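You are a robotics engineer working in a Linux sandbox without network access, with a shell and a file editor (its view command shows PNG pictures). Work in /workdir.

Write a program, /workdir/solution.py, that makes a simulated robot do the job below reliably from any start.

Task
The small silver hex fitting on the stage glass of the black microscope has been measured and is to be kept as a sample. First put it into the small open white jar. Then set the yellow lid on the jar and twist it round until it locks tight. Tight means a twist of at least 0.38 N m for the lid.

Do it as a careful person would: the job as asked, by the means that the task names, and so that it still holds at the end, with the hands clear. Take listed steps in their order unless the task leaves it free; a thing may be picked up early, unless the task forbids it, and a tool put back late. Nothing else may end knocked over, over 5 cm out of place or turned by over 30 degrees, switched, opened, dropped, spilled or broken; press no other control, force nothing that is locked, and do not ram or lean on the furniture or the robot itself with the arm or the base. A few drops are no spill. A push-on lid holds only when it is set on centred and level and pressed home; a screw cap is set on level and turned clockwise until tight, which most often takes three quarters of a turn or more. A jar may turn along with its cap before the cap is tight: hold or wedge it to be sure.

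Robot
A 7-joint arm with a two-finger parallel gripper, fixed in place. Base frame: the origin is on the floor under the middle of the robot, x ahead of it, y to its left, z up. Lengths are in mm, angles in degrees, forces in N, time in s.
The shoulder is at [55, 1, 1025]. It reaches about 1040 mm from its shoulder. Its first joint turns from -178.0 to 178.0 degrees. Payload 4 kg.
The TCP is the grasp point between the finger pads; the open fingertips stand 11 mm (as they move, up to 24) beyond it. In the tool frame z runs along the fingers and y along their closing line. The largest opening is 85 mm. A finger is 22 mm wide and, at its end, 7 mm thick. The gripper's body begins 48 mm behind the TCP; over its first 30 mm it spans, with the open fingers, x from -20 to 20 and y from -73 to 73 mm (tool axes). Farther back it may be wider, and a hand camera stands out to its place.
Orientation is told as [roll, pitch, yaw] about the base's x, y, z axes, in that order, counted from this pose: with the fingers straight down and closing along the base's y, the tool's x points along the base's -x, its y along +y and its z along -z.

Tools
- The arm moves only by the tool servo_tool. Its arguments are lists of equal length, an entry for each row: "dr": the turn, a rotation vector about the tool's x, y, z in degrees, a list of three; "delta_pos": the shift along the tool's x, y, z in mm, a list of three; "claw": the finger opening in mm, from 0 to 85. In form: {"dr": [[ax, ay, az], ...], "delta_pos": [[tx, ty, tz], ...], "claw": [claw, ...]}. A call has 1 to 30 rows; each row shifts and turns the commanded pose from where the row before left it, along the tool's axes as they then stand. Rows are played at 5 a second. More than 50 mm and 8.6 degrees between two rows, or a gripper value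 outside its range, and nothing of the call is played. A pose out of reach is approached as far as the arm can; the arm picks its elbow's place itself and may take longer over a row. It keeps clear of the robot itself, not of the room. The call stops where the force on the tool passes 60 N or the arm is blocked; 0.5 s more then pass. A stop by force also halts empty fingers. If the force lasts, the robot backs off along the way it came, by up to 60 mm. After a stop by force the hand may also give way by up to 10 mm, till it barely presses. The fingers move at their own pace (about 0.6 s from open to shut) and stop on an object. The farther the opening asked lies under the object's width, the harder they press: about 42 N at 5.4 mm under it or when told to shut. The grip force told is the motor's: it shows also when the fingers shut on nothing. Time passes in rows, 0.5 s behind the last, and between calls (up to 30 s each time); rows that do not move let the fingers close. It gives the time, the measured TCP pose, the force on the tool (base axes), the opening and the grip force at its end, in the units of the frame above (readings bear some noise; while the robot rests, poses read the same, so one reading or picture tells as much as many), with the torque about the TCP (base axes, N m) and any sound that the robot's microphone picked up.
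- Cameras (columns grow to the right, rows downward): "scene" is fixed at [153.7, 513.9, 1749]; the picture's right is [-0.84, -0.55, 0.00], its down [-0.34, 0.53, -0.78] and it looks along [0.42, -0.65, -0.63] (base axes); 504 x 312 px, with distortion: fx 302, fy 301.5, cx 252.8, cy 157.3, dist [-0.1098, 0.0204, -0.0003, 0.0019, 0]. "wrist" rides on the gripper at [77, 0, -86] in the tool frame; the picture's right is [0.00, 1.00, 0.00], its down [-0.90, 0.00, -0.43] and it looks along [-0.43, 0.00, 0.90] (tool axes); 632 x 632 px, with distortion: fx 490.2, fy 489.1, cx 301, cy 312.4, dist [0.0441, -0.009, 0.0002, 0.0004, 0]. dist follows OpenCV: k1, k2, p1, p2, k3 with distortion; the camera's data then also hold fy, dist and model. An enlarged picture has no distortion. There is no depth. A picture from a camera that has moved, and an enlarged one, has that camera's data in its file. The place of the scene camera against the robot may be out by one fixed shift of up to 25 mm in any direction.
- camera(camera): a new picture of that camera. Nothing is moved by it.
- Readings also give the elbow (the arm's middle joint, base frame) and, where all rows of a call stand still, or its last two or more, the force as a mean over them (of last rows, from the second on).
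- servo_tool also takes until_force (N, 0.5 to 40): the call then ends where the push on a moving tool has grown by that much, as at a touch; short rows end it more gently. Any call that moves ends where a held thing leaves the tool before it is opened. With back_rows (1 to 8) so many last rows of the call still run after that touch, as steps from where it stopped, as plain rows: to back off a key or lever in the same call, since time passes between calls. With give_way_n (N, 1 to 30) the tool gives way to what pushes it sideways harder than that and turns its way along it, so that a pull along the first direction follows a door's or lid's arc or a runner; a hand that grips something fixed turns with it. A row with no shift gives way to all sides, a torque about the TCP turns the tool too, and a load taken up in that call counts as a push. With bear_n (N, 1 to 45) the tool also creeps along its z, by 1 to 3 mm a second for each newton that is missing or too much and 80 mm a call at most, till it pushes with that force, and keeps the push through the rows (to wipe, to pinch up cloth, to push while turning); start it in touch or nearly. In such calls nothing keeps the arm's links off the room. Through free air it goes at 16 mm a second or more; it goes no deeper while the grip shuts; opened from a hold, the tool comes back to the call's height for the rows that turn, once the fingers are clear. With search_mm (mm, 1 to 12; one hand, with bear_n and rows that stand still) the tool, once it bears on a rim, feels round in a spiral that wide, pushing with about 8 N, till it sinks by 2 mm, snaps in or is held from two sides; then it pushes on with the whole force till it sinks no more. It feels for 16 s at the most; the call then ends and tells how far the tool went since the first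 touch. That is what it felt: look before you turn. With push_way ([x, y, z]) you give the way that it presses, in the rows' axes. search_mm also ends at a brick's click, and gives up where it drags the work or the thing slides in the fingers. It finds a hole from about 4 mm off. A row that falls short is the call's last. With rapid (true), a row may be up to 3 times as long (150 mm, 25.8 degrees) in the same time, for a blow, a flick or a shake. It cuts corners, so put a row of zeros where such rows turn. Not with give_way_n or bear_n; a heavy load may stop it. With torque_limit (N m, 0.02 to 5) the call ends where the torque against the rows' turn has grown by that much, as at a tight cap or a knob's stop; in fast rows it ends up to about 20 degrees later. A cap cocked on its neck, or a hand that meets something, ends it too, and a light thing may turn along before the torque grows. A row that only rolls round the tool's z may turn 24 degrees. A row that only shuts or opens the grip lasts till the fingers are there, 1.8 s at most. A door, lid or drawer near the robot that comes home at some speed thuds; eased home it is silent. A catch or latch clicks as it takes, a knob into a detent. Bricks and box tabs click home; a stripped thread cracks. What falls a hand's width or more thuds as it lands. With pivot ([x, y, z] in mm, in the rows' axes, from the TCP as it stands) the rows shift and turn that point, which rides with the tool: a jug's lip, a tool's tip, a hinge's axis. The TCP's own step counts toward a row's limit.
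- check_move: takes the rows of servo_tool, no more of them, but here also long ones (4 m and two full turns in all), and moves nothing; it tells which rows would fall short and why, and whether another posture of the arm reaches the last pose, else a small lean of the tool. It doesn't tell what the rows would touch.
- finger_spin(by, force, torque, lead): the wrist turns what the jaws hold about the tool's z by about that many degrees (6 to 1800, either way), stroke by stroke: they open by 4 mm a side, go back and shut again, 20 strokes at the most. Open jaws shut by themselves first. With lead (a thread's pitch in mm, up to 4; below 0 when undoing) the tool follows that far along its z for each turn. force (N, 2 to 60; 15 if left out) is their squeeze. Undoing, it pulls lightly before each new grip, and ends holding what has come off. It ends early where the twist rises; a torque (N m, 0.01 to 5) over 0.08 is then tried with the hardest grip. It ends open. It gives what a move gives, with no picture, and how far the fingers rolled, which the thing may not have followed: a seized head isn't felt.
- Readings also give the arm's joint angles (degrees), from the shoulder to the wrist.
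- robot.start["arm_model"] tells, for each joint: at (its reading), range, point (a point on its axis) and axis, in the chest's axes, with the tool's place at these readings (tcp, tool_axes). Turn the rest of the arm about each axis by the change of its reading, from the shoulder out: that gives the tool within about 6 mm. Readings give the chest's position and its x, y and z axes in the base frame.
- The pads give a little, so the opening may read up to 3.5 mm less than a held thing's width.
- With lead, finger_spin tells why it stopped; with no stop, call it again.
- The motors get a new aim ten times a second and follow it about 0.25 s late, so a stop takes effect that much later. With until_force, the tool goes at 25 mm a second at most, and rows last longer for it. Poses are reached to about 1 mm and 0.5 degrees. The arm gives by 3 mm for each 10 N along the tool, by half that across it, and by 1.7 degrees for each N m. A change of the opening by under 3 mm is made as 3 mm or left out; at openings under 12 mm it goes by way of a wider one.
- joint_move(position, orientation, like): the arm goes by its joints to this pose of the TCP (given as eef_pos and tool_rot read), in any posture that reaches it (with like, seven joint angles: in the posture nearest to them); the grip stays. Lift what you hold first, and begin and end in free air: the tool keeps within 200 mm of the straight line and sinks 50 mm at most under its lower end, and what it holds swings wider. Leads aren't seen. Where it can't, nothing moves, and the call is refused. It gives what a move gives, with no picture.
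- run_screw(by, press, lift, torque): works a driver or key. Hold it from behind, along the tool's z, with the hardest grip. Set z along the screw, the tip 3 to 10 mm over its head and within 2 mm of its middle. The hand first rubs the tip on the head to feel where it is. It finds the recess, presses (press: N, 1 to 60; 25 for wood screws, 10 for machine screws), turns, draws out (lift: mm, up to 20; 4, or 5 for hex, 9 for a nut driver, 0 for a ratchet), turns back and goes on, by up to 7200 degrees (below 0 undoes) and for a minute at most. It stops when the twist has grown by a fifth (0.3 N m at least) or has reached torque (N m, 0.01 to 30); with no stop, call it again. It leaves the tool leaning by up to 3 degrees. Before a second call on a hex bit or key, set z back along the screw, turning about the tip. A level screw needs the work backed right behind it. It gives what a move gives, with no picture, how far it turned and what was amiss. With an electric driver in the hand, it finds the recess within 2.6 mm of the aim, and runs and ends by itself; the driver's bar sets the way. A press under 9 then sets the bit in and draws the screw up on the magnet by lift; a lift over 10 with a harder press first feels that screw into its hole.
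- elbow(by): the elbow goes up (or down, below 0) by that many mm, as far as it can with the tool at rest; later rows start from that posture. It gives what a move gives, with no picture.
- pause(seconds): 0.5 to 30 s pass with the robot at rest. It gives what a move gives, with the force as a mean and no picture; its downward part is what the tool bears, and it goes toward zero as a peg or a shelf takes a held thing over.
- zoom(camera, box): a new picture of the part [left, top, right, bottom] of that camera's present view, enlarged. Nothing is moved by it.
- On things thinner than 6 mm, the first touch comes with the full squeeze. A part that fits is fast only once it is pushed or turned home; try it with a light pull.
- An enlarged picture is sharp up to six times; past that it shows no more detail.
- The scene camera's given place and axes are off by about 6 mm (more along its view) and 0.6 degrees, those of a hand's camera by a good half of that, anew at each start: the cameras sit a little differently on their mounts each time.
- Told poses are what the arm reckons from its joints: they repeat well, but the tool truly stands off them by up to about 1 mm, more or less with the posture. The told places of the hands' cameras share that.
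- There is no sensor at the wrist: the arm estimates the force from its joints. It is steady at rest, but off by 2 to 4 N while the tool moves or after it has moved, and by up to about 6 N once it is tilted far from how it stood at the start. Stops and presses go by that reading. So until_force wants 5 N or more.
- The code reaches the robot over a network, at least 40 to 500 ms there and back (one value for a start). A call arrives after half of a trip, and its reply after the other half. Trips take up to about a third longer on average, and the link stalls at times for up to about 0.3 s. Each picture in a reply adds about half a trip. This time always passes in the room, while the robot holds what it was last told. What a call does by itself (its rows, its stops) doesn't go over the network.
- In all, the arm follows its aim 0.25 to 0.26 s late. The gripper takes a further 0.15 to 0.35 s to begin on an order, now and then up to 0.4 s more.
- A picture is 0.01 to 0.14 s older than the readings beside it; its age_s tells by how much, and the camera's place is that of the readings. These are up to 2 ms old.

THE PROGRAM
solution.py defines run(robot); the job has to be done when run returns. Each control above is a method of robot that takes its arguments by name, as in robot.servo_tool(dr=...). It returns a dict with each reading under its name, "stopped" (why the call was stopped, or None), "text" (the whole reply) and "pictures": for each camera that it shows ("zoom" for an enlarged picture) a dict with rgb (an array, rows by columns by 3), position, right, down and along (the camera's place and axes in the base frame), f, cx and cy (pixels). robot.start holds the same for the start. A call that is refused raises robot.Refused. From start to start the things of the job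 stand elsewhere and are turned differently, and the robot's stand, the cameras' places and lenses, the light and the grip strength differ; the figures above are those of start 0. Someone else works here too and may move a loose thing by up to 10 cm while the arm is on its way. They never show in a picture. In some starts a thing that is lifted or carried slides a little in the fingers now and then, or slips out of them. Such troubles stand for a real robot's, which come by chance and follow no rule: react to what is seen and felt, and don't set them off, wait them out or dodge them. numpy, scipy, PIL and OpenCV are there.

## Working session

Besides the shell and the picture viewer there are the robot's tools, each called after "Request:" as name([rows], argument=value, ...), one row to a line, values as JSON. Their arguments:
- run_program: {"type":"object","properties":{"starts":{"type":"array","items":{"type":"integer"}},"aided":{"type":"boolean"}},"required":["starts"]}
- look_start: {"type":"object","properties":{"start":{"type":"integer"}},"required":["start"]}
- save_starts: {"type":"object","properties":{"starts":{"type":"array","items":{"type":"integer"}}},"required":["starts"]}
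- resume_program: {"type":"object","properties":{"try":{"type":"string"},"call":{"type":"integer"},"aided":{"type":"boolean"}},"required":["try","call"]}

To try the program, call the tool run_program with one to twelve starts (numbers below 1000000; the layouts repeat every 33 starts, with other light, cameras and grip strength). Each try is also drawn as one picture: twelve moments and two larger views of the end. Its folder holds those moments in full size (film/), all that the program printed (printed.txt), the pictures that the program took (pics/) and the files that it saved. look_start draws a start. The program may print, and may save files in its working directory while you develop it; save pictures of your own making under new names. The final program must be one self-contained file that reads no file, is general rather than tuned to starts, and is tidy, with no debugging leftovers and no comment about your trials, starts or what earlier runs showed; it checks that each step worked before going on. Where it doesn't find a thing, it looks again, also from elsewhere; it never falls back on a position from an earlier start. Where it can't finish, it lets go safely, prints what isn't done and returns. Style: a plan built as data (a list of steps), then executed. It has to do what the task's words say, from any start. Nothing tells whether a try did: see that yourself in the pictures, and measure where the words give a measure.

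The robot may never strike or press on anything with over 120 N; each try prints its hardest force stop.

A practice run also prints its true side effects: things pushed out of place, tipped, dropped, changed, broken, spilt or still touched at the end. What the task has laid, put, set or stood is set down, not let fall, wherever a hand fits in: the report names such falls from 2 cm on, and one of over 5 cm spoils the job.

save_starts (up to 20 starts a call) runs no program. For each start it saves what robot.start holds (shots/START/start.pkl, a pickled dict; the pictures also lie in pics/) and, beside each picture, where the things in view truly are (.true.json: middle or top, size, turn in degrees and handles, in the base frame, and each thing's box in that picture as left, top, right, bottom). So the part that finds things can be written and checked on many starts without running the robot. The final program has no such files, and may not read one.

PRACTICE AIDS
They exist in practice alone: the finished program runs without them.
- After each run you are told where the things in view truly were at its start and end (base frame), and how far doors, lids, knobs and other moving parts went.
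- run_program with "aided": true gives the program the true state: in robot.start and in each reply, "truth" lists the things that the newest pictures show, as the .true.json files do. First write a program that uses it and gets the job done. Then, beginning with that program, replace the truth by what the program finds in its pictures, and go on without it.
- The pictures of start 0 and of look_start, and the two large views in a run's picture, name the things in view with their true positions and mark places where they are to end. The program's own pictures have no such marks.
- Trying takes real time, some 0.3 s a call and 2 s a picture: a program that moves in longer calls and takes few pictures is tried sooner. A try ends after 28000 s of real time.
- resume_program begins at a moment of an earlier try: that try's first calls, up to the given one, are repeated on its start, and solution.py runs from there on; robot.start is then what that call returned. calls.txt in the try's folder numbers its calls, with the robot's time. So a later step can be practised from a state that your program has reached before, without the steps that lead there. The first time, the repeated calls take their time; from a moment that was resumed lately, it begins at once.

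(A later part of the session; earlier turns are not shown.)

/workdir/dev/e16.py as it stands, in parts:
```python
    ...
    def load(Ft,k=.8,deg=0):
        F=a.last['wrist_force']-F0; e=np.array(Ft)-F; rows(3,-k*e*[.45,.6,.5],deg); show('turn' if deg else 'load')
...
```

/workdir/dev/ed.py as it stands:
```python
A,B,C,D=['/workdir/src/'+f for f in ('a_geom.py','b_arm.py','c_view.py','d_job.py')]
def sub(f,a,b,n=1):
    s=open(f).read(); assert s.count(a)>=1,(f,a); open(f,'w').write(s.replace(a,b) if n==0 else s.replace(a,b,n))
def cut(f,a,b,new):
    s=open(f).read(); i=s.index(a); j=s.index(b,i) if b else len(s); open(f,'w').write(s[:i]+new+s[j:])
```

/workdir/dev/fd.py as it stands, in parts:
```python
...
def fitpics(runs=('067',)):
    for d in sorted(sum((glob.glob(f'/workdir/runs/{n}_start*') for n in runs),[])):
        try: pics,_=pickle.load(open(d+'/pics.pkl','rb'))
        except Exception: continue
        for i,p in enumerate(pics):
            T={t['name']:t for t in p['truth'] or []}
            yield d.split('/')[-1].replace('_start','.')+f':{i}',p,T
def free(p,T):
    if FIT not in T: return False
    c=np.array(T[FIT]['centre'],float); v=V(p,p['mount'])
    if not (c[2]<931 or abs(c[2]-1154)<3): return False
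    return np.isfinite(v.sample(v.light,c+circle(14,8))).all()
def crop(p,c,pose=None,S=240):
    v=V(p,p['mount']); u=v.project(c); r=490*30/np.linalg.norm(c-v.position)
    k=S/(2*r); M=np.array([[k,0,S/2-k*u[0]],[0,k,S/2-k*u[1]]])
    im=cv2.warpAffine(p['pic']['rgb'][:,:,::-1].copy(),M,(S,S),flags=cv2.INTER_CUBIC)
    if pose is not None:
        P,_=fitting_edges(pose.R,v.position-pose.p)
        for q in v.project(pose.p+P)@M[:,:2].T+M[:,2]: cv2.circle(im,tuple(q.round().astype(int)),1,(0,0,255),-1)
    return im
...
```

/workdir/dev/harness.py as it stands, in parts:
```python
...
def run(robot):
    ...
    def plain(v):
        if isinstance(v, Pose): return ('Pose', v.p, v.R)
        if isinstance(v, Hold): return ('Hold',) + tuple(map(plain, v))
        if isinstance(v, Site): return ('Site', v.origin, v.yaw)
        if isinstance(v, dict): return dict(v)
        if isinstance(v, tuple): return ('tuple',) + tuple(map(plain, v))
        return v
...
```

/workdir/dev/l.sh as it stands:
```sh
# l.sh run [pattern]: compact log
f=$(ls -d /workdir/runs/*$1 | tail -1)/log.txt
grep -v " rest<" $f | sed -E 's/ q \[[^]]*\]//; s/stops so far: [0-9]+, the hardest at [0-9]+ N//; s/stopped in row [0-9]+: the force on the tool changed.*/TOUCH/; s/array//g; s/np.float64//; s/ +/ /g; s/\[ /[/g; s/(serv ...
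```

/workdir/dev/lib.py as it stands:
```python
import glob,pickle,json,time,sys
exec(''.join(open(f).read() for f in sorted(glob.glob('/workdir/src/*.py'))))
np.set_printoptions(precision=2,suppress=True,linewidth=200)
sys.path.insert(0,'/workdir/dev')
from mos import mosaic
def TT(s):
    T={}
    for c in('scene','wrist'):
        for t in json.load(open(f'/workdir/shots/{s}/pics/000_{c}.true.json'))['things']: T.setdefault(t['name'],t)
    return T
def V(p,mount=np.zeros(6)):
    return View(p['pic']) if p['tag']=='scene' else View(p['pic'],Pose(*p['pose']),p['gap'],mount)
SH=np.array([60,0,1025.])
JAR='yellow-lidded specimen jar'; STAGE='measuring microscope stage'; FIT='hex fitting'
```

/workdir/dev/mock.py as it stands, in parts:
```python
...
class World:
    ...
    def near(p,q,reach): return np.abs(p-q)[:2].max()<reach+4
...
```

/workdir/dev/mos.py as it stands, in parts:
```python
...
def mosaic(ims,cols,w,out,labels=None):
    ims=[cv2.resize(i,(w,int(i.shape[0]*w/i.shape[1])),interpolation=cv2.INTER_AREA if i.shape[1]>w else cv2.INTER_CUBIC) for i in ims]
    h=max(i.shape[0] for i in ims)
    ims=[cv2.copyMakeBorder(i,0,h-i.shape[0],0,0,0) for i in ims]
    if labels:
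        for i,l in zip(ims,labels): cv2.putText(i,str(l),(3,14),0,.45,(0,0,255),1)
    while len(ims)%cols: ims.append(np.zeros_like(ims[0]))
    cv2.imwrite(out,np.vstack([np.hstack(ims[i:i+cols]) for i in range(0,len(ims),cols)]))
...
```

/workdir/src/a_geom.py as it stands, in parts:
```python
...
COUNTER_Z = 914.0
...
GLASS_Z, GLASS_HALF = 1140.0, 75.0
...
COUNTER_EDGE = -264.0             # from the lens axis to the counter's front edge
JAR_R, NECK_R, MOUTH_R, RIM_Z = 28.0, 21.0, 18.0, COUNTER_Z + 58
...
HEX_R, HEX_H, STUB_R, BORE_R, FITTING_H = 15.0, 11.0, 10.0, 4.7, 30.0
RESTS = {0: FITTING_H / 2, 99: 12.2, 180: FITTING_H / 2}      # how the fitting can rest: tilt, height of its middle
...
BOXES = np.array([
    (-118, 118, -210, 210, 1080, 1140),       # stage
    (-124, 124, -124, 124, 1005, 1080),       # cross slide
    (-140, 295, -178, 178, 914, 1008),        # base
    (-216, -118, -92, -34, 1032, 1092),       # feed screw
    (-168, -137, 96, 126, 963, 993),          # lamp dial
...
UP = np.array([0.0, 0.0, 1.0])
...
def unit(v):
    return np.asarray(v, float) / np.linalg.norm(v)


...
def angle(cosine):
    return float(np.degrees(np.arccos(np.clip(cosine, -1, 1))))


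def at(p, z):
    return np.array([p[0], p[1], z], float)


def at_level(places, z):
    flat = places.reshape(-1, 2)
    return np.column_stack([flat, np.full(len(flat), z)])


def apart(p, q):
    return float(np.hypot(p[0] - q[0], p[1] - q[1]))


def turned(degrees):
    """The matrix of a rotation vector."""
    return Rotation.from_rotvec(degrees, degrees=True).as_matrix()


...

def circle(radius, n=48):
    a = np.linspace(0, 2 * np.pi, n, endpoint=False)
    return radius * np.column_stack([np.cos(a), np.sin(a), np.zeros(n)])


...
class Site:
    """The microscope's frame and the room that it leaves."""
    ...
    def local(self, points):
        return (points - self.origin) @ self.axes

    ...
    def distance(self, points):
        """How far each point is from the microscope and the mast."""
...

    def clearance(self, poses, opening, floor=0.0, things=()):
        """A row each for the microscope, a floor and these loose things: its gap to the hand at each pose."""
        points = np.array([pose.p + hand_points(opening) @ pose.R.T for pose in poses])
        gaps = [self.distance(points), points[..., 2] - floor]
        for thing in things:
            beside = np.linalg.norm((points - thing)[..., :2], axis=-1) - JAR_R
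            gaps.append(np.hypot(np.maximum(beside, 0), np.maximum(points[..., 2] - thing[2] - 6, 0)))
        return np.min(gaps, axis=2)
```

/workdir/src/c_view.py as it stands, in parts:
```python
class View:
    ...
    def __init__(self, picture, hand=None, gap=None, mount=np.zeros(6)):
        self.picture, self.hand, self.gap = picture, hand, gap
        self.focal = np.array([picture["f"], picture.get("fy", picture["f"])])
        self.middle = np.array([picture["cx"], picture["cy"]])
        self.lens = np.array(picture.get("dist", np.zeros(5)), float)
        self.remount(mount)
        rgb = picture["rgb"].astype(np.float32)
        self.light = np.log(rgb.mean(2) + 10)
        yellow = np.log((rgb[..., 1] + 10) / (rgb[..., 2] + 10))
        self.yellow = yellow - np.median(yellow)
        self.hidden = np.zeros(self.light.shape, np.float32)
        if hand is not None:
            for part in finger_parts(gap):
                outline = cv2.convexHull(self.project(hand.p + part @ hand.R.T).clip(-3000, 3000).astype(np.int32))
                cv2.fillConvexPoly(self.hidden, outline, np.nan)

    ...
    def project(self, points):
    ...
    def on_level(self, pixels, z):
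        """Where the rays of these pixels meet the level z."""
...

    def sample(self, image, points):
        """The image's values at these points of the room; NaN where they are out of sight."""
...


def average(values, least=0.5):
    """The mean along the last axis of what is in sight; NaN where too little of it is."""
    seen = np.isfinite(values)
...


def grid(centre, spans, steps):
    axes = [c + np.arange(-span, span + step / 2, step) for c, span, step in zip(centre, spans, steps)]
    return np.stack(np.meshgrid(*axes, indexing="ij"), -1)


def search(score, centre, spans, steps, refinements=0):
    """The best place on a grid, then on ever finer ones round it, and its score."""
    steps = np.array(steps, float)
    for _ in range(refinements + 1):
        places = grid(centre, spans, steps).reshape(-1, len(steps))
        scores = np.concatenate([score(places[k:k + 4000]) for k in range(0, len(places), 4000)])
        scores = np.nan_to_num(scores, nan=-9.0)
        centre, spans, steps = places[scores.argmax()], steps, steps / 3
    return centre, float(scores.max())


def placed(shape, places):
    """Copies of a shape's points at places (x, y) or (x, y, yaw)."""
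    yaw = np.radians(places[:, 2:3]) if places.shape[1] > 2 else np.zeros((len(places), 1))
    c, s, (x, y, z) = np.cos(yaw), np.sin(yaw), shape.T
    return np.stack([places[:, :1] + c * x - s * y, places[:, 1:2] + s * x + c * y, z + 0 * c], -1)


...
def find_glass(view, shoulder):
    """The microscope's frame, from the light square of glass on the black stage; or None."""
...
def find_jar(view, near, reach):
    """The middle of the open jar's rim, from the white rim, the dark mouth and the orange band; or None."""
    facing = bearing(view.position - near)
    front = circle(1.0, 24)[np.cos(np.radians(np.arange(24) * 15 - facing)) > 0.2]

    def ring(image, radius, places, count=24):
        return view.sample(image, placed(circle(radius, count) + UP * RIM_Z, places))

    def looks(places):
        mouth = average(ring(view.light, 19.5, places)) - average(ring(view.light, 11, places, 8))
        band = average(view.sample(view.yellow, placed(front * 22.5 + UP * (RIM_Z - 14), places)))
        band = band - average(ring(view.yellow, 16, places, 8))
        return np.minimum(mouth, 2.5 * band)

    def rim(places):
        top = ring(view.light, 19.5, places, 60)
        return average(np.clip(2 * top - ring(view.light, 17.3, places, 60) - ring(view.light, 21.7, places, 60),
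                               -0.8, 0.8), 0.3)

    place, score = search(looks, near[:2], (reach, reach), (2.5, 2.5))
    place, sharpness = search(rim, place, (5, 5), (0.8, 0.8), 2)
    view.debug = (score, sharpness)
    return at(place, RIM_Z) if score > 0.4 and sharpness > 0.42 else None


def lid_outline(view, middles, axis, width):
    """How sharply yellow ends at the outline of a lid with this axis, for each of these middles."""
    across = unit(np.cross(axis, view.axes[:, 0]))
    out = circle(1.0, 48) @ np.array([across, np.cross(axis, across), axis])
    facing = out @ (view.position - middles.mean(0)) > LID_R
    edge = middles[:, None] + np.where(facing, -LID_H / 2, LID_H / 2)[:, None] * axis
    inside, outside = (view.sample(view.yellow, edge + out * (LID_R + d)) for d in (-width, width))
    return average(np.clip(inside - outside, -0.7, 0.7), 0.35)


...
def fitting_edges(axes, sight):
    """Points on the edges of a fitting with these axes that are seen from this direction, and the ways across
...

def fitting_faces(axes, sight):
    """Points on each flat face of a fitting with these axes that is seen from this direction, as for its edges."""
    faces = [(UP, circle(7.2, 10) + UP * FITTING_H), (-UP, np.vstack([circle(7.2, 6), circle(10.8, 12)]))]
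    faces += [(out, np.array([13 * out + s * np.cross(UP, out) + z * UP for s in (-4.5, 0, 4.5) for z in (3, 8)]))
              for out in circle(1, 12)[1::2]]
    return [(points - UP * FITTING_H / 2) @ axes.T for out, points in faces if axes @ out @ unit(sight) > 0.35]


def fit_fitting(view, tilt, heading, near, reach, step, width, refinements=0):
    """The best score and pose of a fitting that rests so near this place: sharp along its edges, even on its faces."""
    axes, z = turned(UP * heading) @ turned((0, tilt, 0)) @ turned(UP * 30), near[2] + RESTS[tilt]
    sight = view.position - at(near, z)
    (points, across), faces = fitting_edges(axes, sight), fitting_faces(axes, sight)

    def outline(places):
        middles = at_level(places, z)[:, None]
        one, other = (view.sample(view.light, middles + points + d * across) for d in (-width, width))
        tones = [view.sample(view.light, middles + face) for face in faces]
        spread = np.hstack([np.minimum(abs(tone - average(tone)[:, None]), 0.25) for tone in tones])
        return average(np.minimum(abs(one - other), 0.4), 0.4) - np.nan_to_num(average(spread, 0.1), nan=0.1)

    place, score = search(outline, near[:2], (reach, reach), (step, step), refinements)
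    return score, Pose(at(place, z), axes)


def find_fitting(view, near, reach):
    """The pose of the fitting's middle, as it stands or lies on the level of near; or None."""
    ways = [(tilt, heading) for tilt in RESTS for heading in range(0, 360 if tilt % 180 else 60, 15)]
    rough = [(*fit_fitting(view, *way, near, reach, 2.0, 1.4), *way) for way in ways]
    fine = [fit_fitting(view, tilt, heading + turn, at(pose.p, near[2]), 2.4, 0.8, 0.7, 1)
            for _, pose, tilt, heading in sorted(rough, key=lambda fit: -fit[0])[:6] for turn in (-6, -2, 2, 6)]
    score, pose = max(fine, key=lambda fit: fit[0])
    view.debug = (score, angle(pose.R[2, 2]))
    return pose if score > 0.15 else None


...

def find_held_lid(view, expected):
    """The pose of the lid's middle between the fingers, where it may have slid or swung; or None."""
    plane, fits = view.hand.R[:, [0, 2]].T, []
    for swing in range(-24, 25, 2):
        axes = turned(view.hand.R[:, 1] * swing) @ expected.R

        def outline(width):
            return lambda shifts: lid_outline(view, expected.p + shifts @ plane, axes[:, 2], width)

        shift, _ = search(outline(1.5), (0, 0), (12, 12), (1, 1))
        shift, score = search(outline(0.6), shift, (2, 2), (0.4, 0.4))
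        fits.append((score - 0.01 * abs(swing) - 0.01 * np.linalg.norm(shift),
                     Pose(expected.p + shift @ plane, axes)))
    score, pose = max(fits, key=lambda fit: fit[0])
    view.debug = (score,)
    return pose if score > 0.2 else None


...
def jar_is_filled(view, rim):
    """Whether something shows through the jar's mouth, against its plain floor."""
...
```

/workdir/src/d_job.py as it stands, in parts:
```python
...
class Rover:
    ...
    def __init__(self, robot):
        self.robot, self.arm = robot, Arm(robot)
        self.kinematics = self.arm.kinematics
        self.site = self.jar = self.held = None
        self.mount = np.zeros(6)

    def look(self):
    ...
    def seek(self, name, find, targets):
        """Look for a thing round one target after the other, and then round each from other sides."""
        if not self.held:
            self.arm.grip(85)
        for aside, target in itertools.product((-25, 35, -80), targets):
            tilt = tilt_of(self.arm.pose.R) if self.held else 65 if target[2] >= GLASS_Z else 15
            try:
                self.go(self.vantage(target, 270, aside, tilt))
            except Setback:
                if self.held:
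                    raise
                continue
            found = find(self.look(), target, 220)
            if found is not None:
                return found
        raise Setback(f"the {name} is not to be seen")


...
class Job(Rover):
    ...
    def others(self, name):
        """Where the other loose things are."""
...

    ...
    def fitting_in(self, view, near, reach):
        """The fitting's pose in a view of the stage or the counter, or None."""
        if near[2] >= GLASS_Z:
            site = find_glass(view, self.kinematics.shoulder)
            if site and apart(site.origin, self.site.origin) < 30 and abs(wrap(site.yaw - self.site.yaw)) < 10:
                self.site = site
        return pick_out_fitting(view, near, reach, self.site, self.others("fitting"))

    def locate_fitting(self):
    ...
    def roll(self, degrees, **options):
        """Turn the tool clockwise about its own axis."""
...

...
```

```bash
cd /workdir; cat > /tmp/e.py <<'E'
exec(open('dev/ed.py').read())
cut(C,'def find_fitting(','def find_held_lid(','''def match_fitting(view, near, reach):
    """The best score and pose of the fitting's middle, as it stands or lies on the level of near."""
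    ways = [(tilt, heading) for tilt in RESTS for heading in range(0, 360 if tilt % 180 else 60, 20)]
    rough = [(*fit_fitting(view, *way, near, reach, 2.0, 1.3), *way) for way in ways]
    return max((fit_fitting(view, tilt, heading + turn, at(pose.p, near[2]), 2.4, 0.8, 0.8, 1)
                for _, pose, tilt, heading in sorted(rough, key=lambda fit: -fit[0])[:3] for turn in (-8, -4, 0, 4, 8)),
               key=lambda fit: fit[0])


def find_fitting(view, near, reach):
    """The fitting's pose in a near view, or None."""
    score, pose = match_fitting(view, near, reach)
    view.debug = (score, angle(pose.R[2, 2]))
    return pose if score > 0.125 else None


def pick_out_fitting(view, places):
    """The fitting's pose at one of these many places, trying those with the finest detail first; or None."""
    detail = abs(cv2.GaussianBlur(view.light, (0, 0), 0.8) - cv2.GaussianBlur(view.light, (0, 0), 1.6))
    promise = np.nan_to_num(view.sample(cv2.GaussianBlur(detail, (0, 0), 6), places + UP * FITTING_H / 2))
    score, pose = 0.0, None
    for _ in range(14):
        if not promise.any() or score > 0.19:
            break
        place = places[promise.argmax()]
        promise[np.linalg.norm(places - place, axis=1) < 16] = 0
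        score, pose = max((score, pose), match_fitting(view, place, 14), key=lambda fit: fit[0])
    view.debug = (score, _)
    return pose if score > 0.135 else None


''')
sub(D,'''        return pick_out_fitting(view, near, reach, self.site, self.others("fitting"))
''','''        places = self.site.open_places(near, reach, view.position)
        for other in self.others("fitting"):
            places = places[np.linalg.norm(places + UP * 40 - other, axis=1) > 42]
        return pick_out_fitting(view, places)
''')
sub(A,'''    def clearance(self''','''    def open_places(self, near, reach, eye):
        """Places round near, on the stage or the counter as that is, where a small thing shows from this eye."""
        places = at_level(grid(near[:2], (reach, reach), (4, 4)), near[2])
        x, y, _ = self.local(places).T
        places = places[(abs(x) < BOXES[0, 1] - 12) & (abs(y) < BOXES[0, 3] - 12) if near[2] >= GLASS_Z
                        else x > COUNTER_EDGE + 15]
        gaps = self.distance(np.linspace(places + UP * 15, eye, 16))
        return places[(gaps[0] > 12) & (gaps.min(0) > 4)]

    def clearance(self''')
s=open(C).read(); i=s.index('def grid('); j=s.index('def search('); g=s[i:j]; open(C,'w').write(s[:i]+s[j:])
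sub(A,'def circle(',g+'def circle(')
E
python /tmp/e.py; cat > dev/t6.py <<'E'
exec(open('/workdir/dev/fd.py').read().split("if __name__")[0])
from multiprocessing import Pool
S2=pickle.load(open('/workdir/dev/sites2.pkl','rb'))
L=[(n,p,T) for n,p,T in fitpics(sys.argv[1:]) if p['gap']>80 and ('seek' in p['tag'] or 'drop' in p['tag'] or 'views<find_fit' in p['tag'])]
def job(k):
    n,p,T=L[k]; v=V(p,p['mount']); site=Site(*p['site']) if p.get('site') else Site(*S2[int(n.split('.')[1].split(':')[0])])
    aim=v.position+270*v.axes[:,2]; z=GLASS_Z if aim[2]>1050 else COUNTER_Z
    if z>1000: site=find_glass(v,SH) or site
    P=site.open_places(at(aim,z),220,v.position)
    for o in (JAR,'lid'):
        if o in T: P=P[np.linalg.norm(P+UP*40-(np.array(T[o]['centre'])+UP*29*(o==JAR)),axis=1)>42]
    t=time.process_time(); f=pick_out_fitting(v,P); t=time.process_time()-t
    c=np.array(T[FIT]['centre'],float) if FIT in T else None
    there=c is not None and abs(c[2]-15-z)<5 and free(p,T) and np.hypot(*(P-c)[:,:2].T).min()<6
    ok=f is not None and c is not None and np.linalg.norm(f.p-c)<6 and abs(angle(f.R[2,2])-T[FIT]['tilt'])<10
    return ('hit' if ok else 'FALSE' if f is not None else 'MISS' if there else 'none'),n+'s'*(z>1000),round(v.debug[0],2),round(t),None if f is None else site.local(f.p).round()
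with Pool(2) as p: R=p.map(job,range(len(L)),1)
for k in ('hit','none'): print(k,sorted(float(r[2]) for r in R if r[0]==k),'time',np.mean([r[3] for r in R if r[0]==k]))
for r in R:
    if r[0].isupper(): print(*r)
E
time python dev/t6.py 065 066 067
```

```text
hit [0.16, 0.17, 0.19, 0.19, 0.2, 0.2, 0.21, 0.21, 0.22, 0.22, 0.23, 0.24, 0.24, 0.25, 0.25, 0.27] time 2.4375
none [0.13] time 8.0
FALSE 065.4:11s 0.15 8 [ -13. -201. 1155.]
FALSE 065.5:28s 0.15 9 [ -13. -199. 1155.]
FALSE 065.5:31s 0.15 8 [ -12. -199. 1155.]
FALSE 066.12:27s 0.16 6 [ -26. -205. 1152.]
FALSE 066.12:30s 0.16 7 [  -9. -208. 1152.]
FALSE 066.12:33s 0.18 6 [ -17. -205. 1155.]
FALSE 066.2:12s 0.19 7 [ 119.  112. 1152.]
FALSE 066.2:30s 0.15 5 [ 124.  105. 1152.]
FALSE 066.2:32s 0.15 7 [ 120.  108. 1152.]
FALSE 066.3:21s 0.15 5 [  55. -212. 1152.]
FALSE 067.4:9 0.2 2 [-39. 536. 926.]
FALSE 067.4:10 0.24 0 [-226.  262.  926.]
FALSE 067.4:11 0.18 5 [-158.  450.  926.]
FALSE 067.4:12 0.19 1 [-145.  442.  929.]
FALSE 067.4:13 0.19 6 [-12. 285. 926.]
FALSE 067.4:14 0.16 5 [-265.  930.  929.]
FALSE 067.4:15 0.16 5 [-142.  427.  926.]
FALSE 067.4:16 0.22 2 [-49. 224. 926.]
FALSE 067.4:17 0.27 0 [ 78. 640. 926.]
FALSE 067.4:18 0.22 1 [-254.  118.  926.]
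FALSE 067.4:19 0.26 1 [115. 643. 926.]
FALSE 067.4:22 0.23 0 [-239.  246.  926.]
FALSE 067.4:23 0.22 0 [-169.  566.  926.]
FALSE 067.4:24 0.2 1 [-191.  761.  926.]
FALSE 067.4:25 0.2 0 [-144.  443.  929.]
FALSE 067.4:26 0.19 1 [-12. 285. 926.]
FALSE 067.4:27 0.16 5 [-264.  930.  929.]
FALSE 067.4:28 0.18 5 [-118.  579.  926.]
FALSE 067.4:29 0.2 5 [-29. 224. 926.]
FALSE 067.4:30s 0.14 6 [ -11. -195. 1155.]
FALSE 067.4:34 0.19 3 [-56. 437. 926.]
FALSE 067.4:36 0.22 1 [-161.  451.  926.]
FALSE 067.4:39 0.19 2 [-179.  263.  926.]
FALSE 067.4:41 0.21 0 [-144.  439.  926.]
FALSE 067.4:46 0.22 0 [ -9. 452. 926.]
FALSE 067.4:48 0.26 1 [-165.  499.  926.]
FALSE 067.4:49s 0.16 6 [  12.   95. 1152.]
FALSE 067.4:50 0.25 0 [-142.  473.  926.]
FALSE 067.4:51 0.21 1 [-141.  250.  929.]
FALSE 067.4:52 0.22 0 [-208.  326.  926.]
FALSE 067.4:53 0.19 6 [ 99. 438. 926.]
FALSE 067.4:58 0.2 1 [-149.  429.  926.]
FALSE 067.4:59 0.22 1 [  1. 368. 926.]
FALSE 067.4:61 0.2 1 [-149.  428.  926.]
FALSE 067.7:22 0.21 2 [-195.   89.  929.]
FALSE 067.7:23 0.22 2 [-229.  214.  926.]
FALSE 067.7:29 0.26 3 [-102.  208.  926.]
FALSE 067.7:31 0.35 4 [-154.  454.  926.]
real	1m57.217s
user	3m42.816s
sys	0m5.222s
```

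```bash
cd /workdir; sed -i 's/None if f is None else site.local(f.p).round()$/None if f is None else site.local(f.p).round(),None if f is None else crop(p,f.p,f,160)/; s/print(\*r)$/pass/' dev/t6.py; cat >> dev/t6.py <<'E'
F=[r for r in R if r[0]=='FALSE'][:40]; print('false',len(F),'miss',[r[1:3] for r in R if r[0]=='MISS'])
if F: mosaic([r[5] for r in F],10,160,'/workdir/pics/m.png',[f'{r[1]} {r[2]}' for r in F])
E
python dev/t6.py 066 067; sh dev/l.sh 067_start4 "STEP|^[a-z][a-z ]*: |find_lid|find_jar" 150 | head -36
```

```text
hit [0.16, 0.19, 0.19, 0.2, 0.2, 0.21, 0.21, 0.22, 0.22, 0.23, 0.24, 0.24, 0.25, 0.25] time 2.142857142857143
none [0.13] time 7.0
false 40 miss []
STEP find the microscope call 0
STEP survey the counter call 7
 find_lid [549.7 257.1 921.5] [0.58, 0.44] 0.0s
 find_jar None [0.29, 0.09] 0.5s
 find_jar [737.1 131.3 972. ] [0.91, 0.79] 0.5s
STEP make room round the jar call 22
 find_jar [737.2 131.5 972. ] [0.59, 0.8] 0.0s
 find_jar None [0.02, 0.08] 0.0s
make room round the jar: the jar is not where it was
STEP find the jar call 30
 find_jar None [0.3, 0.79] 0.3s
 find_jar None [0.36, 0.3] 0.3s
 find_jar None [0.18, 0.21] 0.3s
 find_jar None [0.14, 0.07] 0.3s
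 find_jar None [0.22, 0.09] 0.3s
 find_jar None [0.27, 0.1] 0.3s
 find_jar None [0.23, 0.09] 0.3s
 find_jar None [0.22, 0.08] 0.3s
 find_jar None [0.2, 0.19] 0.3s
 find_jar None [0.12, 0.08] 0.3s
 find_jar [761.3 200.4 972. ] [0.87, 0.8] 0.2s
STEP make room round the jar call 67
 find_jar [760. 200.4 972. ] [0.57, 0.8] 0.0s
 find_jar [760.9 200.1 972. ] [0.58, 0.72] 0.0s
make room round the jar: the arm did not get there (stopped in row 9: the held thing left the tool; the commanded pose is now the measured one)
STEP find the jar call 79
 find_jar None [0.39, 0.71] 0.3s
 find_jar None [0.24, 0.71] 0.3s
 find_jar None [0.18, 0.2] 0.3s
 find_jar None [0.17, 0.07] 0.3s
 find_jar None [0.21, 0.09] 0.3s
 find_jar None [0.27, 0.09] 0.3s
 find_jar None [0.37, 0.78] 0.3s
 find_jar [674.1 145.7 972. ] [0.63, 0.75] 0.3s
STEP find the fitting call 105
STEP take the fitting call 109
```

View /workdir/pics/m.png

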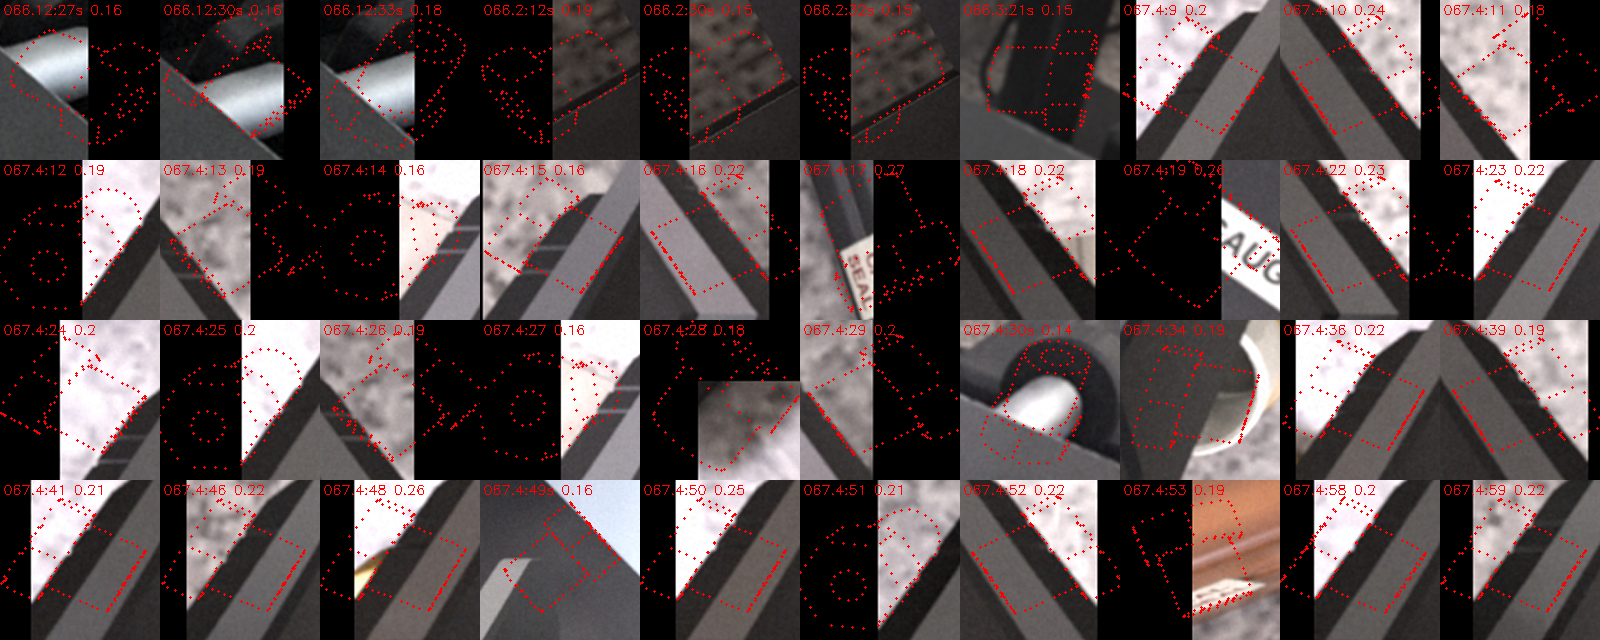

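```bash
cd /workdir; cat > dev/t7.py <<'E'
exec(open('/workdir/dev/fd.py').read().split("if __name__")[0])
ims=[]
for n,p,T in fitpics(('067',)):
    if n in ('067.4:10','067.4:9','067.7:29','067.7:20','067.4:34','067.7:21'):
        v=V(p,p['mount']); im=p['pic']['rgb'][:,:,::-1].copy(); im[np.isnan(v.hidden),2]=200; ims.append(im); print(n,p['gap'],p['mount'])
mosaic(ims,6,280,'/workdir/pics/m.png',['']*6)
E
python dev/t7.py
```

```text
067.4:9 85.1 [-0.72 -1.58  2.81  0.13 -0.11  0.05]
067.4:10 85.1 [-0.72 -1.58  2.81  0.13 -0.11  0.05]
067.4:34 85.1 [-0.72 -1.58  2.81  0.13 -0.11  0.05]
067.7:20 38.4 [-2.17 -0.86 -3.54  0.04 -0.2  -0.51]
067.7:21 20.4 [-2.17 -0.86 -3.54  0.04 -0.2  -0.51]
067.7:29 85.2 [-2.17 -0.86 -3.54  0.04 -0.2  -0.51]
```

View /workdir/pics/m.png

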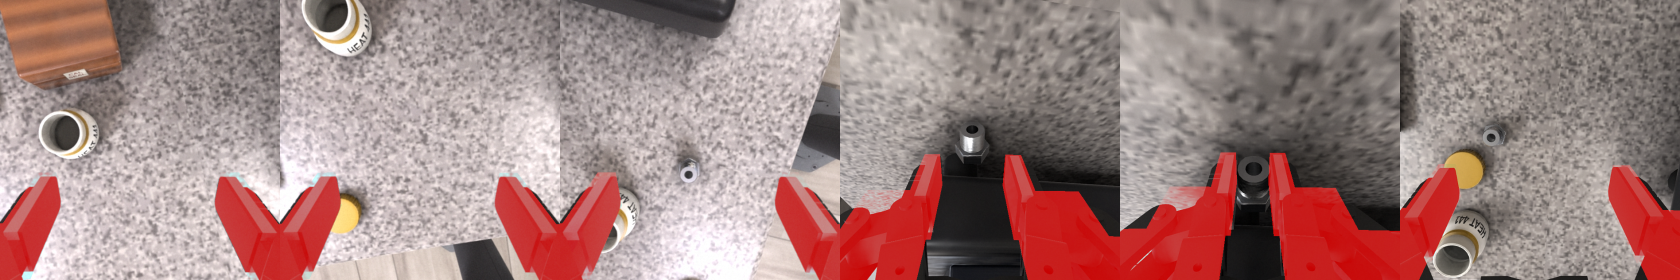

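```bash
cd /workdir; cat > /tmp/e.py <<'E'
exec(open('dev/ed.py').read())
sub(C,'''                outline = cv2.convexHull(self.project(hand.p + part @ hand.R.T).clip(-3000, 3000).astype(np.int32))
''','''                part = np.vstack([part, part + (0, 4 * np.sign(part[0, 1]), 0)])
                outline = cv2.convexHull(self.project(hand.p + part @ hand.R.T).clip(-3000, 3000).astype(np.int32))
''')
sub(C,"return average(np.minimum(abs(one - other), 0.4), 0.4) - np.nan_to_num(average(spread, 0.1), nan=0.1)","return np.nan_to_num(np.minimum(abs(one - other), 0.4)).mean(1) - np.nan_to_num(average(spread, 0.1), nan=0.1)")
sub(C,'def placed(','''def peaks(places, scores, count, spacing):
    """So many of the best places, apart from each other; those without a score above 0 are left out."""
    scores = np.nan_to_num(scores)
    for _ in range(count):
        if np.any(scores > 0):
            place = places[scores.argmax()]
            scores = scores * (np.linalg.norm(places - place, axis=1) > spacing)
            yield place


def placed(''')
cut(C,'    promise = np.nan_to_num(','    return pose if score > 0.135','''    promise = view.sample(cv2.GaussianBlur(detail, (0, 0), 6), places + UP * FITTING_H / 2)
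    score, pose = 0.0, None
    for place in peaks(places, promise, 14, 16):
        score, pose = max((score, pose), match_fitting(view, place, 14), key=lambda fit: fit[0])
        if score > 0.19:
            break
    view.debug = (score,)
''')
cut(C,'    place, score = search(looks, near[:2]','\n\ndef lid_outline','''    places = grid(near[:2], (reach, reach), (2.5, 2.5)).reshape(-1, 2)
    fits = [search(rim, place, (5, 5), (0.8, 0.8), 2) for place in peaks(places, looks(places), 5, 10)]
    place, sharpness = max(fits, key=lambda fit: fit[1], default=(None, 0))
    view.debug = (sharpness,)
    return at(place, RIM_Z) if sharpness > 0.5 else None
''')
E
python /tmp/e.py; python dev/t6.py 065 066 067; cat > dev/t8.py <<'E'
exec(open('/workdir/dev/fd.py').read().split("if __name__")[0])
from multiprocessing import Pool
L=[(n,p,T) for n,p,T in fitpics(sys.argv[1:]) if any(f[0]=='find_jar' for f in p['finds']) or 'survey' in p['tag']]
def job(k):
    n,p,T=L[k]; v=V(p,p['mount']); aim=v.on_level([301,312],RIM_Z)[0]; f=find_jar(v,aim,200)
    c=at(T[JAR]['centre'],RIM_Z) if JAR in T else None
    capped='lid' in T and c is not None and apart(T['lid']['centre'],c)<9 and T['lid']['centre'][2]<975
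    vis=0 if c is None or capped or apart(c,aim)>200 else np.isfinite(v.sample(v.light,c+circle(21,24))).mean()
    return ('hit' if f is not None and vis and apart(f,c)<9 else 'FALSE' if f is not None else 'MISS' if vis>.6 else 'none'),n,round(v.debug[0],2),round(vis,2),crop(p,c if f is None else f,None,160) if f is not None or c is not None else None
with Pool(2) as p: R=p.map(job,range(len(L)),1)
for k in ('hit','none'): print(k,sum(r[0]==k for r in R),np.percentile([r[2] for r in R if r[0]==k],[0,5,50,95,100]))
print([r[:4] for r in R if r[0].isupper()][:20])
E
python dev/t8.py 065 066 067
```

```text
hit [0.15, 0.15, 0.16, 0.16, 0.16, 0.17, 0.17, 0.17, 0.18, 0.18, 0.18, 0.19, 0.19, 0.2, 0.2, 0.2, 0.2, 0.21, 0.21, 0.22, 0.22, 0.23, 0.24, 0.24, 0.25, 0.25, 0.27] time 2.8518518518518516
none [0.1, 0.1, 0.1, 0.1, 0.11, 0.11, 0.11, 0.11, 0.11, 0.11, 0.12, 0.12, 0.12, 0.12, 0.13, 0.13] time 5.0625
false 21 miss [('067.7:22', 0.12)]
hit 134 [0.69 0.72 0.79 0.8  0.8 ]
none 69 [0.09 0.11 0.16 0.27 0.33]
[('MISS', '065.3:8', 0.14, np.float64(1.0)), ('MISS', '065.4:17', 0.18, np.float64(0.71)), ('MISS', '065.4:18', 0.16, np.float64(0.79)), ('MISS', '065.4:19', 0.18, np.float64(0.62)), ('MISS', '065.4:23', 0.13, np.float64(1.0)), ('MISS', '065.4:24', 0.14, np.float64(1.0)), ('MISS', '065.4:27', 0.35, np.float64(1.0)), ('MISS', '065.4:32', 0.2, np.float64(0.71)), ('MISS', '065.4:33', 0.16, np.float64(0.79)), ('MISS', '065.4:34', 0.23, np.float64(0.62)), ('MISS', '065.4:38', 0.12, np.float64(1.0)), ('MISS', '065.4:39', 0.14, np.float64(1.0)), ('MISS', '065.4:42', 0.14, np.float64(1.0)), ('MISS', '065.4:47', 0.19, np.float64(0.71)), ('MISS', '065.4:48', 0.13, np.float64(0.79)), ('MISS', '065.4:49', 0.23, np.float64(0.62)), ('MISS', '065.4:53', 0.17, np.float64(1.0)), ('MISS', '065.4:54',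 0.14, np.float64(1.0)), ('MISS', '065.4:57', 0.4, np.float64(1.0)), ('FALSE', '065.5:2', 0.65, 0)]
```

View /workdir/pics/m.png

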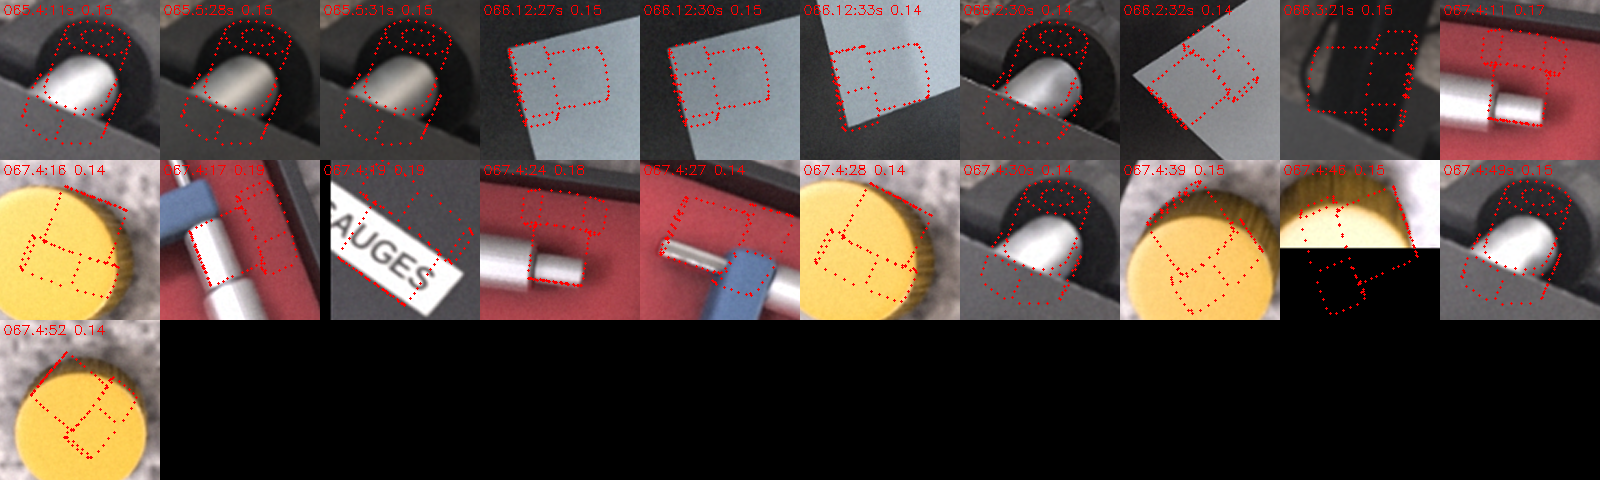

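```bash
cd /workdir; sh dev/l.sh 065_start4 "PIC (1[4-9]|23) " 220; sh dev/l.sh 065_start3 "PIC 8 " 220;  sh dev/l.sh 065_start5 "PIC 2 " 220
```

```text
61 PIC 14 take_fitting<bottle_fitting<action fit[743, -209, 1167]y-73t0 jar[676, 130, 943]y-40t0
65 PIC 15 bottle_fitting<action fit[606, 183, 1007]y-47t0 jar[676, 130, 943]y-40t0 lid[550, 256, 921]y-90t0
68 PIC 16 bottle_fitting<action fit[674, 131, 1005]y-47t0 jar[676, 130, 943]y-40t0 lid[550, 256, 921]y-90t0
81 PIC 17 look_down_on_jar<bottle_fitting<action fit[600, 195, 931]y-123t91 jar[592, 200, 941]y-127t92 lid[550, 256, 921]y-90t0
84 PIC 18 views<search_counter<spot_jar<look_down_on_jar<bottle_fitting<action fit[600, 195, 931]y-123t91 jar[592, 200, 941]y-127t92 lid[550, 256, 921]y-90t0
87 PIC 19 views<search_counter<spot_jar<look_down_on_jar<bottle_fitting<action fit[600, 195, 931]y-123t91 jar[592, 200, 941]y-127t92 lid[550, 256, 921]y-90t0
99 PIC 23 views<search_counter<spot_jar<look_down_on_jar<bottle_fitting<action fit[600, 195, 931]y-123t91 jar[592, 200, 941]y-127t92 lid[550, 256, 921]y-90t0
29 PIC 8 views<search_counter<spot_jar<look_down_on_jar<bottle_fitting<action fit[629, -194, 1155]y86t0 jar[566, 185, 943]y127t0 lid[367, 270, 921]y-90t0
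10 PIC 2 survey_counter<action fit[706, -202, 1155]y80t0 jar[769, 34, 943]y45t0 lid[550, 256, 921]y-90t0
```

```bash
cd /workdir; cat > dev/t9.py <<'E'
exec(open('/workdir/dev/fd.py').read().split("if __name__")[0])
from multiprocessing import Pool
S2=pickle.load(open('/workdir/dev/sites2.pkl','rb'))
L=[(n,p,T) for n,p,T in fitpics(sys.argv[1:]) if (p['gap']>80 and ('seek' in p['tag'] or 'drop' in p['tag'] or 'views<find_fit' in p['tag'])) or (30<p['gap']<55 and 'fitting' in p['tag'] and 'jar' not in p['tag'])]
def feat(v,f):
    s=v.position-f.p; P,A=fitting_edges(f.R,s); d=np.nan_to_num(abs(v.sample(v.light,f.p+P+.8*A)-v.sample(v.light,f.p+P-.8*A)))
    Tn=np.cross(A,unit(s)); e=np.nan_to_num(abs(v.sample(v.light,f.p+P+.8*Tn)-v.sample(v.light,f.p+P-.8*Tn)))
    tones=[v.sample(v.light,f.p+x) for x in fitting_faces(f.R,s)]; sp=np.nanmean(np.hstack([np.minimum(abs(t-np.nanmean(t)),.25) for t in tones]))
    rgb=np.log(v.picture['rgb'].astype(np.float32)+10); body=f.p+np.vstack([circle(4,8)@v.axes.T,circle(9,12)@v.axes.T])
    c=np.array([v.sample(rgb[...,k],body) for k in range(3)]); col=np.nanmean(c.max(0)-c.min(0))
    return d,e,sp,col
def job(k):
    n,p,T=L[k]; v=V(p,p['mount']); site=Site(*p['site']) if p.get('site') else Site(*S2[int(n.split('.')[1].split(':')[0])])
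    aim=v.position+(270 if p['gap']>80 else 170)*v.axes[:,2]; z=GLASS_Z if aim[2]>1050 else COUNTER_Z
    P=site.open_places(at(aim,z),220,v.position)
    if JAR in T: P=P[np.hypot(*(P-T[JAR]['centre'])[:,:2].T)>42]
    det=abs(cv2.GaussianBlur(v.light,(0,0),.8)-cv2.GaussianBlur(v.light,(0,0),1.6)); pr=v.sample(cv2.GaussianBlur(det,(0,0),6),P+UP*15)
    c=np.array(T[FIT]['centre'],float) if FIT in T else np.zeros(3); out=[]
    for q in peaks(P,pr,14,16):
        s,f=match_fitting(v,q,14); dist=np.linalg.norm(f.p-c)
        if dist<5 and abs(angle(f.R[2,2])-T[FIT]['tilt'])<10: out.append((n,1,s,*feat(v,f)))
        elif dist>25 and s>.07: out.append((n,0,s,*feat(v,f)))
    return out
import warnings; warnings.simplefilter('ignore')
with Pool(2) as p: R=sum(p.map(job,range(len(L)),1),[])
pickle.dump(R,open('/tmp/cands.pkl','wb'))
E
time python dev/t9.py 065 066 067; cat > dev/t10.py <<'E'
import pickle,numpy as np
R=pickle.load(open('/tmp/cands.pkl','rb')); np.set_printoptions(precision=3,suppress=True,linewidth=200)
y=np.array([r[1] for r in R])>0; print(y.sum(),(~y).sum())
F={'now':lambda d,e,sp,col:np.minimum(d,.4).mean()-sp,
'clip.2':lambda d,e,sp,col:np.minimum(d,.2).mean()-.5*sp,
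'clip.12':lambda d,e,sp,col:np.minimum(d,.12).mean()-.3*sp,
'sqrt':lambda d,e,sp,col:np.sqrt(.4*np.minimum(d,.4)).mean()-sp,
'dir':lambda d,e,sp,col:np.clip(d-e,-.2,.2).mean()-.3*sp,
'dir2':lambda d,e,sp,col:np.clip(d-e,-.12,.12).mean(),
'ratio':lambda d,e,sp,col:((d-e)/(d+e+.08)).mean(),
'ratiosp':lambda d,e,sp,col:((d-e)/(d+e+.08)).mean()-1.5*sp,
'ratio4':lambda d,e,sp,col:((d-e)/(d+e+.04)).mean()-sp,
'ratiocol':lambda d,e,sp,col:((d-e)/(d+e+.08)).mean()-1.5*sp-.5*max(0,col-.2),
'col':lambda d,e,sp,col:-col}
for k,f in F.items():
    s=np.nan_to_num(np.array([f(*r[3:]) for r in R]),nan=-1); t,n=np.sort(s[y]),np.sort(s[~y])[::-1]
    print(k,'true',t[[0,1,3,len(t)//2]],'false',n[[0,1,3,10]],'overlap',(n>t[1]).sum(),(t<n[1]).sum())
E
python dev/t10.py
```

```text
113 817
now true [0.115 0.116 0.15  0.202] false [0.188 0.187 0.186 0.158] overlap 218 36
clip.2 true [0.097 0.097 0.103 0.134] false [0.115 0.112 0.111 0.104] overlap 42 8
clip.12 true [0.068 0.069 0.07  0.093] false [0.083 0.083 0.08  0.077] overlap 99 17
sqrt true [0.171 0.171 0.196 0.25 ] false [0.231 0.231 0.225 0.213] overlap 202 20
dir true [0.071 0.073 0.075 0.099] false [0.084 0.081 0.079 0.069] overlap 9 11
dir2 true [0.056 0.056 0.058 0.073] false [0.057 0.056 0.053 0.049] overlap 2 2
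ratio true [0.258 0.258 0.288 0.356] false [0.332 0.301 0.299 0.263] overlap 11 9
ratiosp true [0.137 0.143 0.194 0.309] false [0.308 0.289 0.279 0.224] overlap 148 41
ratio4 true [0.226 0.234 0.245 0.361] false [0.344 0.339 0.306 0.255] overlap 18 35
ratiocol true [0.137 0.143 0.194 0.309] false [0.308 0.28  0.246 0.217] overlap 129 36
col true [-0.144 -0.144 -0.141 -0.038] false [-0.009 -0.011 -0.012 -0.016] overlap 685 113
real	4m17.967s
user	8m20.424s
sys	0m6.604s
```

```bash
cd /workdir; cp src/c_view.py /tmp/c_faces.py; cat > /tmp/e.py <<'E'
exec(open('dev/ed.py').read())
cut(C,'def fitting_faces(','def fit_fitting(','')
cut(C,'    """The best score and pose of a fitting that rests so near','    place, score = search(outline, near','''    """The best score and pose of a fitting that rests so near this place: the picture changes across its edges,
    and not along them."""
    axes, z = turned(UP * heading) @ turned((0, tilt, 0)) @ turned(UP * 30), near[2] + RESTS[tilt]
    sight = unit(view.position - at(near, z))
    points, across = fitting_edges(axes, sight)

    def outline(places):
        edges = at_level(places, z)[:, None] + points
        over, along = (abs(view.sample(view.light, edges + way) - view.sample(view.light, edges - way))
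                       for way in (width * across, width * np.cross(across, sight)))
        return np.nan_to_num(np.clip((over - along) / 0.12, -1, 1)).mean(1)

''')
sub(C,'return pose if score > 0.125 else None','return pose if score > 0.45 else None')
sub(C,'if score > 0.19:','if score > 0.62:'); sub(C,'return pose if score > 0.135 else None','return pose if score > 0.5 else None')
sub('/workdir/dev/t9.py',"    tones=[","    #tones=[");sub('/workdir/dev/t9.py',"return d,e,sp,col","return d,e,0,col")
sub('/workdir/dev/t9.py',"elif dist>25 and s>.07:","elif dist<8: out.append((n,2,s,*feat(v,f)))\n        elif dist>25 and s>.3:")
sub('/workdir/dev/t9.py',"or (30<p['gap']<55 and 'fitting' in p['tag'] and 'jar' not in p['tag'])]","or (30<p['gap']<55 and 'fitting' in p['tag'] and 'jar' not in p['tag'])]")
E
python /tmp/e.py; time python dev/t9.py 065 066 067; cat > dev/t11.py <<'E'
import pickle,numpy as np
R=pickle.load(open('/tmp/cands.pkl','rb'))
best={}
for r in R:
    k=(r[0],r[1]); best[k]=max(best.get(k,(0,)),(round(r[2],2),round(float(r[6]),2)))
print('true',sorted((v[0],k[0]) for k,v in best.items() if k[1]==1)[:10],np.median([v[0] for k,v in best.items() if k[1]==1]))
print('false',sorted(((*v,k[0]) for k,v in best.items() if k[1]==0),reverse=True)[:14])
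print('class',[(k[0],v[0],best.get((k[0],1),(0,))[0]) for k,v in best.items() if k[1]==2])
E
python dev/t11.py
```

```text
true [(0.54, '067.4:58'), (0.55, '067.4:41'), (0.56, '067.4:37'), (0.57, '067.7:31'), (0.58, '066.2:13'), (0.59, '067.4:56'), (0.59, '067.4:61'), (0.6, '067.7:14'), (0.61, '065.0:8'), (0.61, '067.0:11')] 0.66
false [(0.54, 0.39, '067.4:17'), (0.54, 0.36, '067.4:11'), (0.53, 0.69, '067.4:24'), (0.49, 0.04, '066.2:32'), (0.49, 0.02, '067.4:19'), (0.48, 0.54, '067.4:27'), (0.47, 0.56, '067.4:14'), (0.47, 0.06, '066.3:8'), (0.46, 0.15, '067.4:26'), (0.46, 0.02, '067.4:30'), (0.46, 0.02, '066.12:31'), (0.46, 0.02, '065.4:11'), (0.45, 0.04, '066.2:30'), (0.45, 0.03, '066.2:12')]
class [('067.7:14', 0.48, 0.6), ('067.7:16', 0.39, 0.7), ('067.7:20', 0.42, 0.82)]
real	4m45.780s
user	9m15.883s
sys	0m6.939s
```

```bash
cd /workdir; cat > /tmp/e.py <<'E'
exec(open('dev/ed.py').read())
cut(C,'    promise = view.sample(cv2.GaussianBlur(detail','\n\ndef find_held_lid','''    promise = view.sample(cv2.GaussianBlur(detail, (0, 0), 6), places + UP * FITTING_H / 2)
    colour, best = np.ptp(np.log(view.picture["rgb"] + 10.0), axis=2), (0.52, None)
    for place in peaks(places, promise, 14, 16):
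        score, pose = match_fitting(view, place, 14)
        if score > best[0] and average(view.sample(colour, pose.p + circle(8) @ view.axes.T)) < 0.28:
            best = score, pose
        if best[0] > 0.6:
            break
    view.debug = (best[0],)
    return best[1]
''')
sub(C,'return pose if score > 0.45 else None','return pose if score > 0.5 else None')
sub(D,"        for aside, target in itertools.product((-25, 35, -80), targets):","        self.searches[name] += 1\n        for aside, target in itertools.product(np.roll((35, -80, -25), self.searches[name]), targets):")
sub(D,"        self.mount = np.zeros(6)\n","        self.mount, self.searches = np.zeros(6), Counter()\n")
sub('/workdir/dev/harness.py',"if isinstance(v, dict): return dict(v)","if isinstance(v, dict): return v.copy()")
E
python /tmp/e.py; cat > dev/t12.py <<'E'
exec(open('/workdir/dev/fd.py').read().split("if __name__")[0])
ims,names,seen_=[],[],set()
for n,p,T in fitpics(sys.argv[1:]):
    f=[x for x in p['finds'] if x[0]=='jar_is_filled']
    if not f: continue
    rim=f[0][2][0]; v=V(p,p['mount']); full=FIT in T and apart(T[FIT]['centre'],rim)<20 and T[FIT]['centre'][2]<950
    key=(n.split(':')[0],full)
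    if key in seen_: continue
    seen_.add(key); jar_is_filled(v,rim); old=v.debug[0]
    floor=at_level(grid(rim[:2],(20,20),(1,1)),COUNTER_Z+4); mouth=floor+(v.position-floor)*(RIM_Z-floor[0,2])/(v.position[2]-floor[0,2])
    seen=(np.hypot(*(floor-rim)[:,:2].T)<19)&(np.hypot(*(mouth-rim)[:,:2].T)<MOUTH_R-4)
    hp=v.sample(abs(cv2.GaussianBlur(v.light,(0,0),1.5)-cv2.GaussianBlur(v.light,(0,0),4)),floor[seen])
    ims.append(crop(p,rim,None,170)); names.append(f"{n} {old:.2f} {np.nanpercentile(hp,95):.3f}"); print(n,full,round(old,2),np.nanpercentile(hp,[90,95]).round(3)*10,round(match_fitting(v,at(rim,COUNTER_Z+4),12)[0],2))
mosaic(ims,9,185,'/workdir/pics/m.png',names)
E
python dev/t12.py 065 066 067
```

```text
065.0:7 False 0.39 [0.2  0.26] 0.44
065.0:15 True 0.74 [1.1  1.38] 0.77
065.3:10 False 0.32 [0.16 0.21] 0.47
065.4:10 False 0.23 [0.17 0.21] 0.43
065.5:14 False 0.11 [0.13 0.15] 0.39
066.1:22 False 0.39 [0.24 0.29] 0.44
066.1:29 True 1.13 [1.49 1.96] 0.78
066.12:21 False 0.39 [0.28 0.33] 0.46
066.2:11 False 0.24 [0.2  0.25] 0.45
066.3:7 False 0.32 [0.15 0.2 ] 0.47
066.7:13 False 0.45 [0.19 0.26] 0.49
067.0:12 False 0.45 [0.18 0.22] 0.45
067.4:35 False 0.33 [0.21 0.24] 0.42
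067.4:66 True 1.08 [1.01 1.33] 0.69
067.7:18 False 0.36 [0.16 0.21] 0.49
067.7:36 True 1.01 [1.34 1.64] 0.75
```

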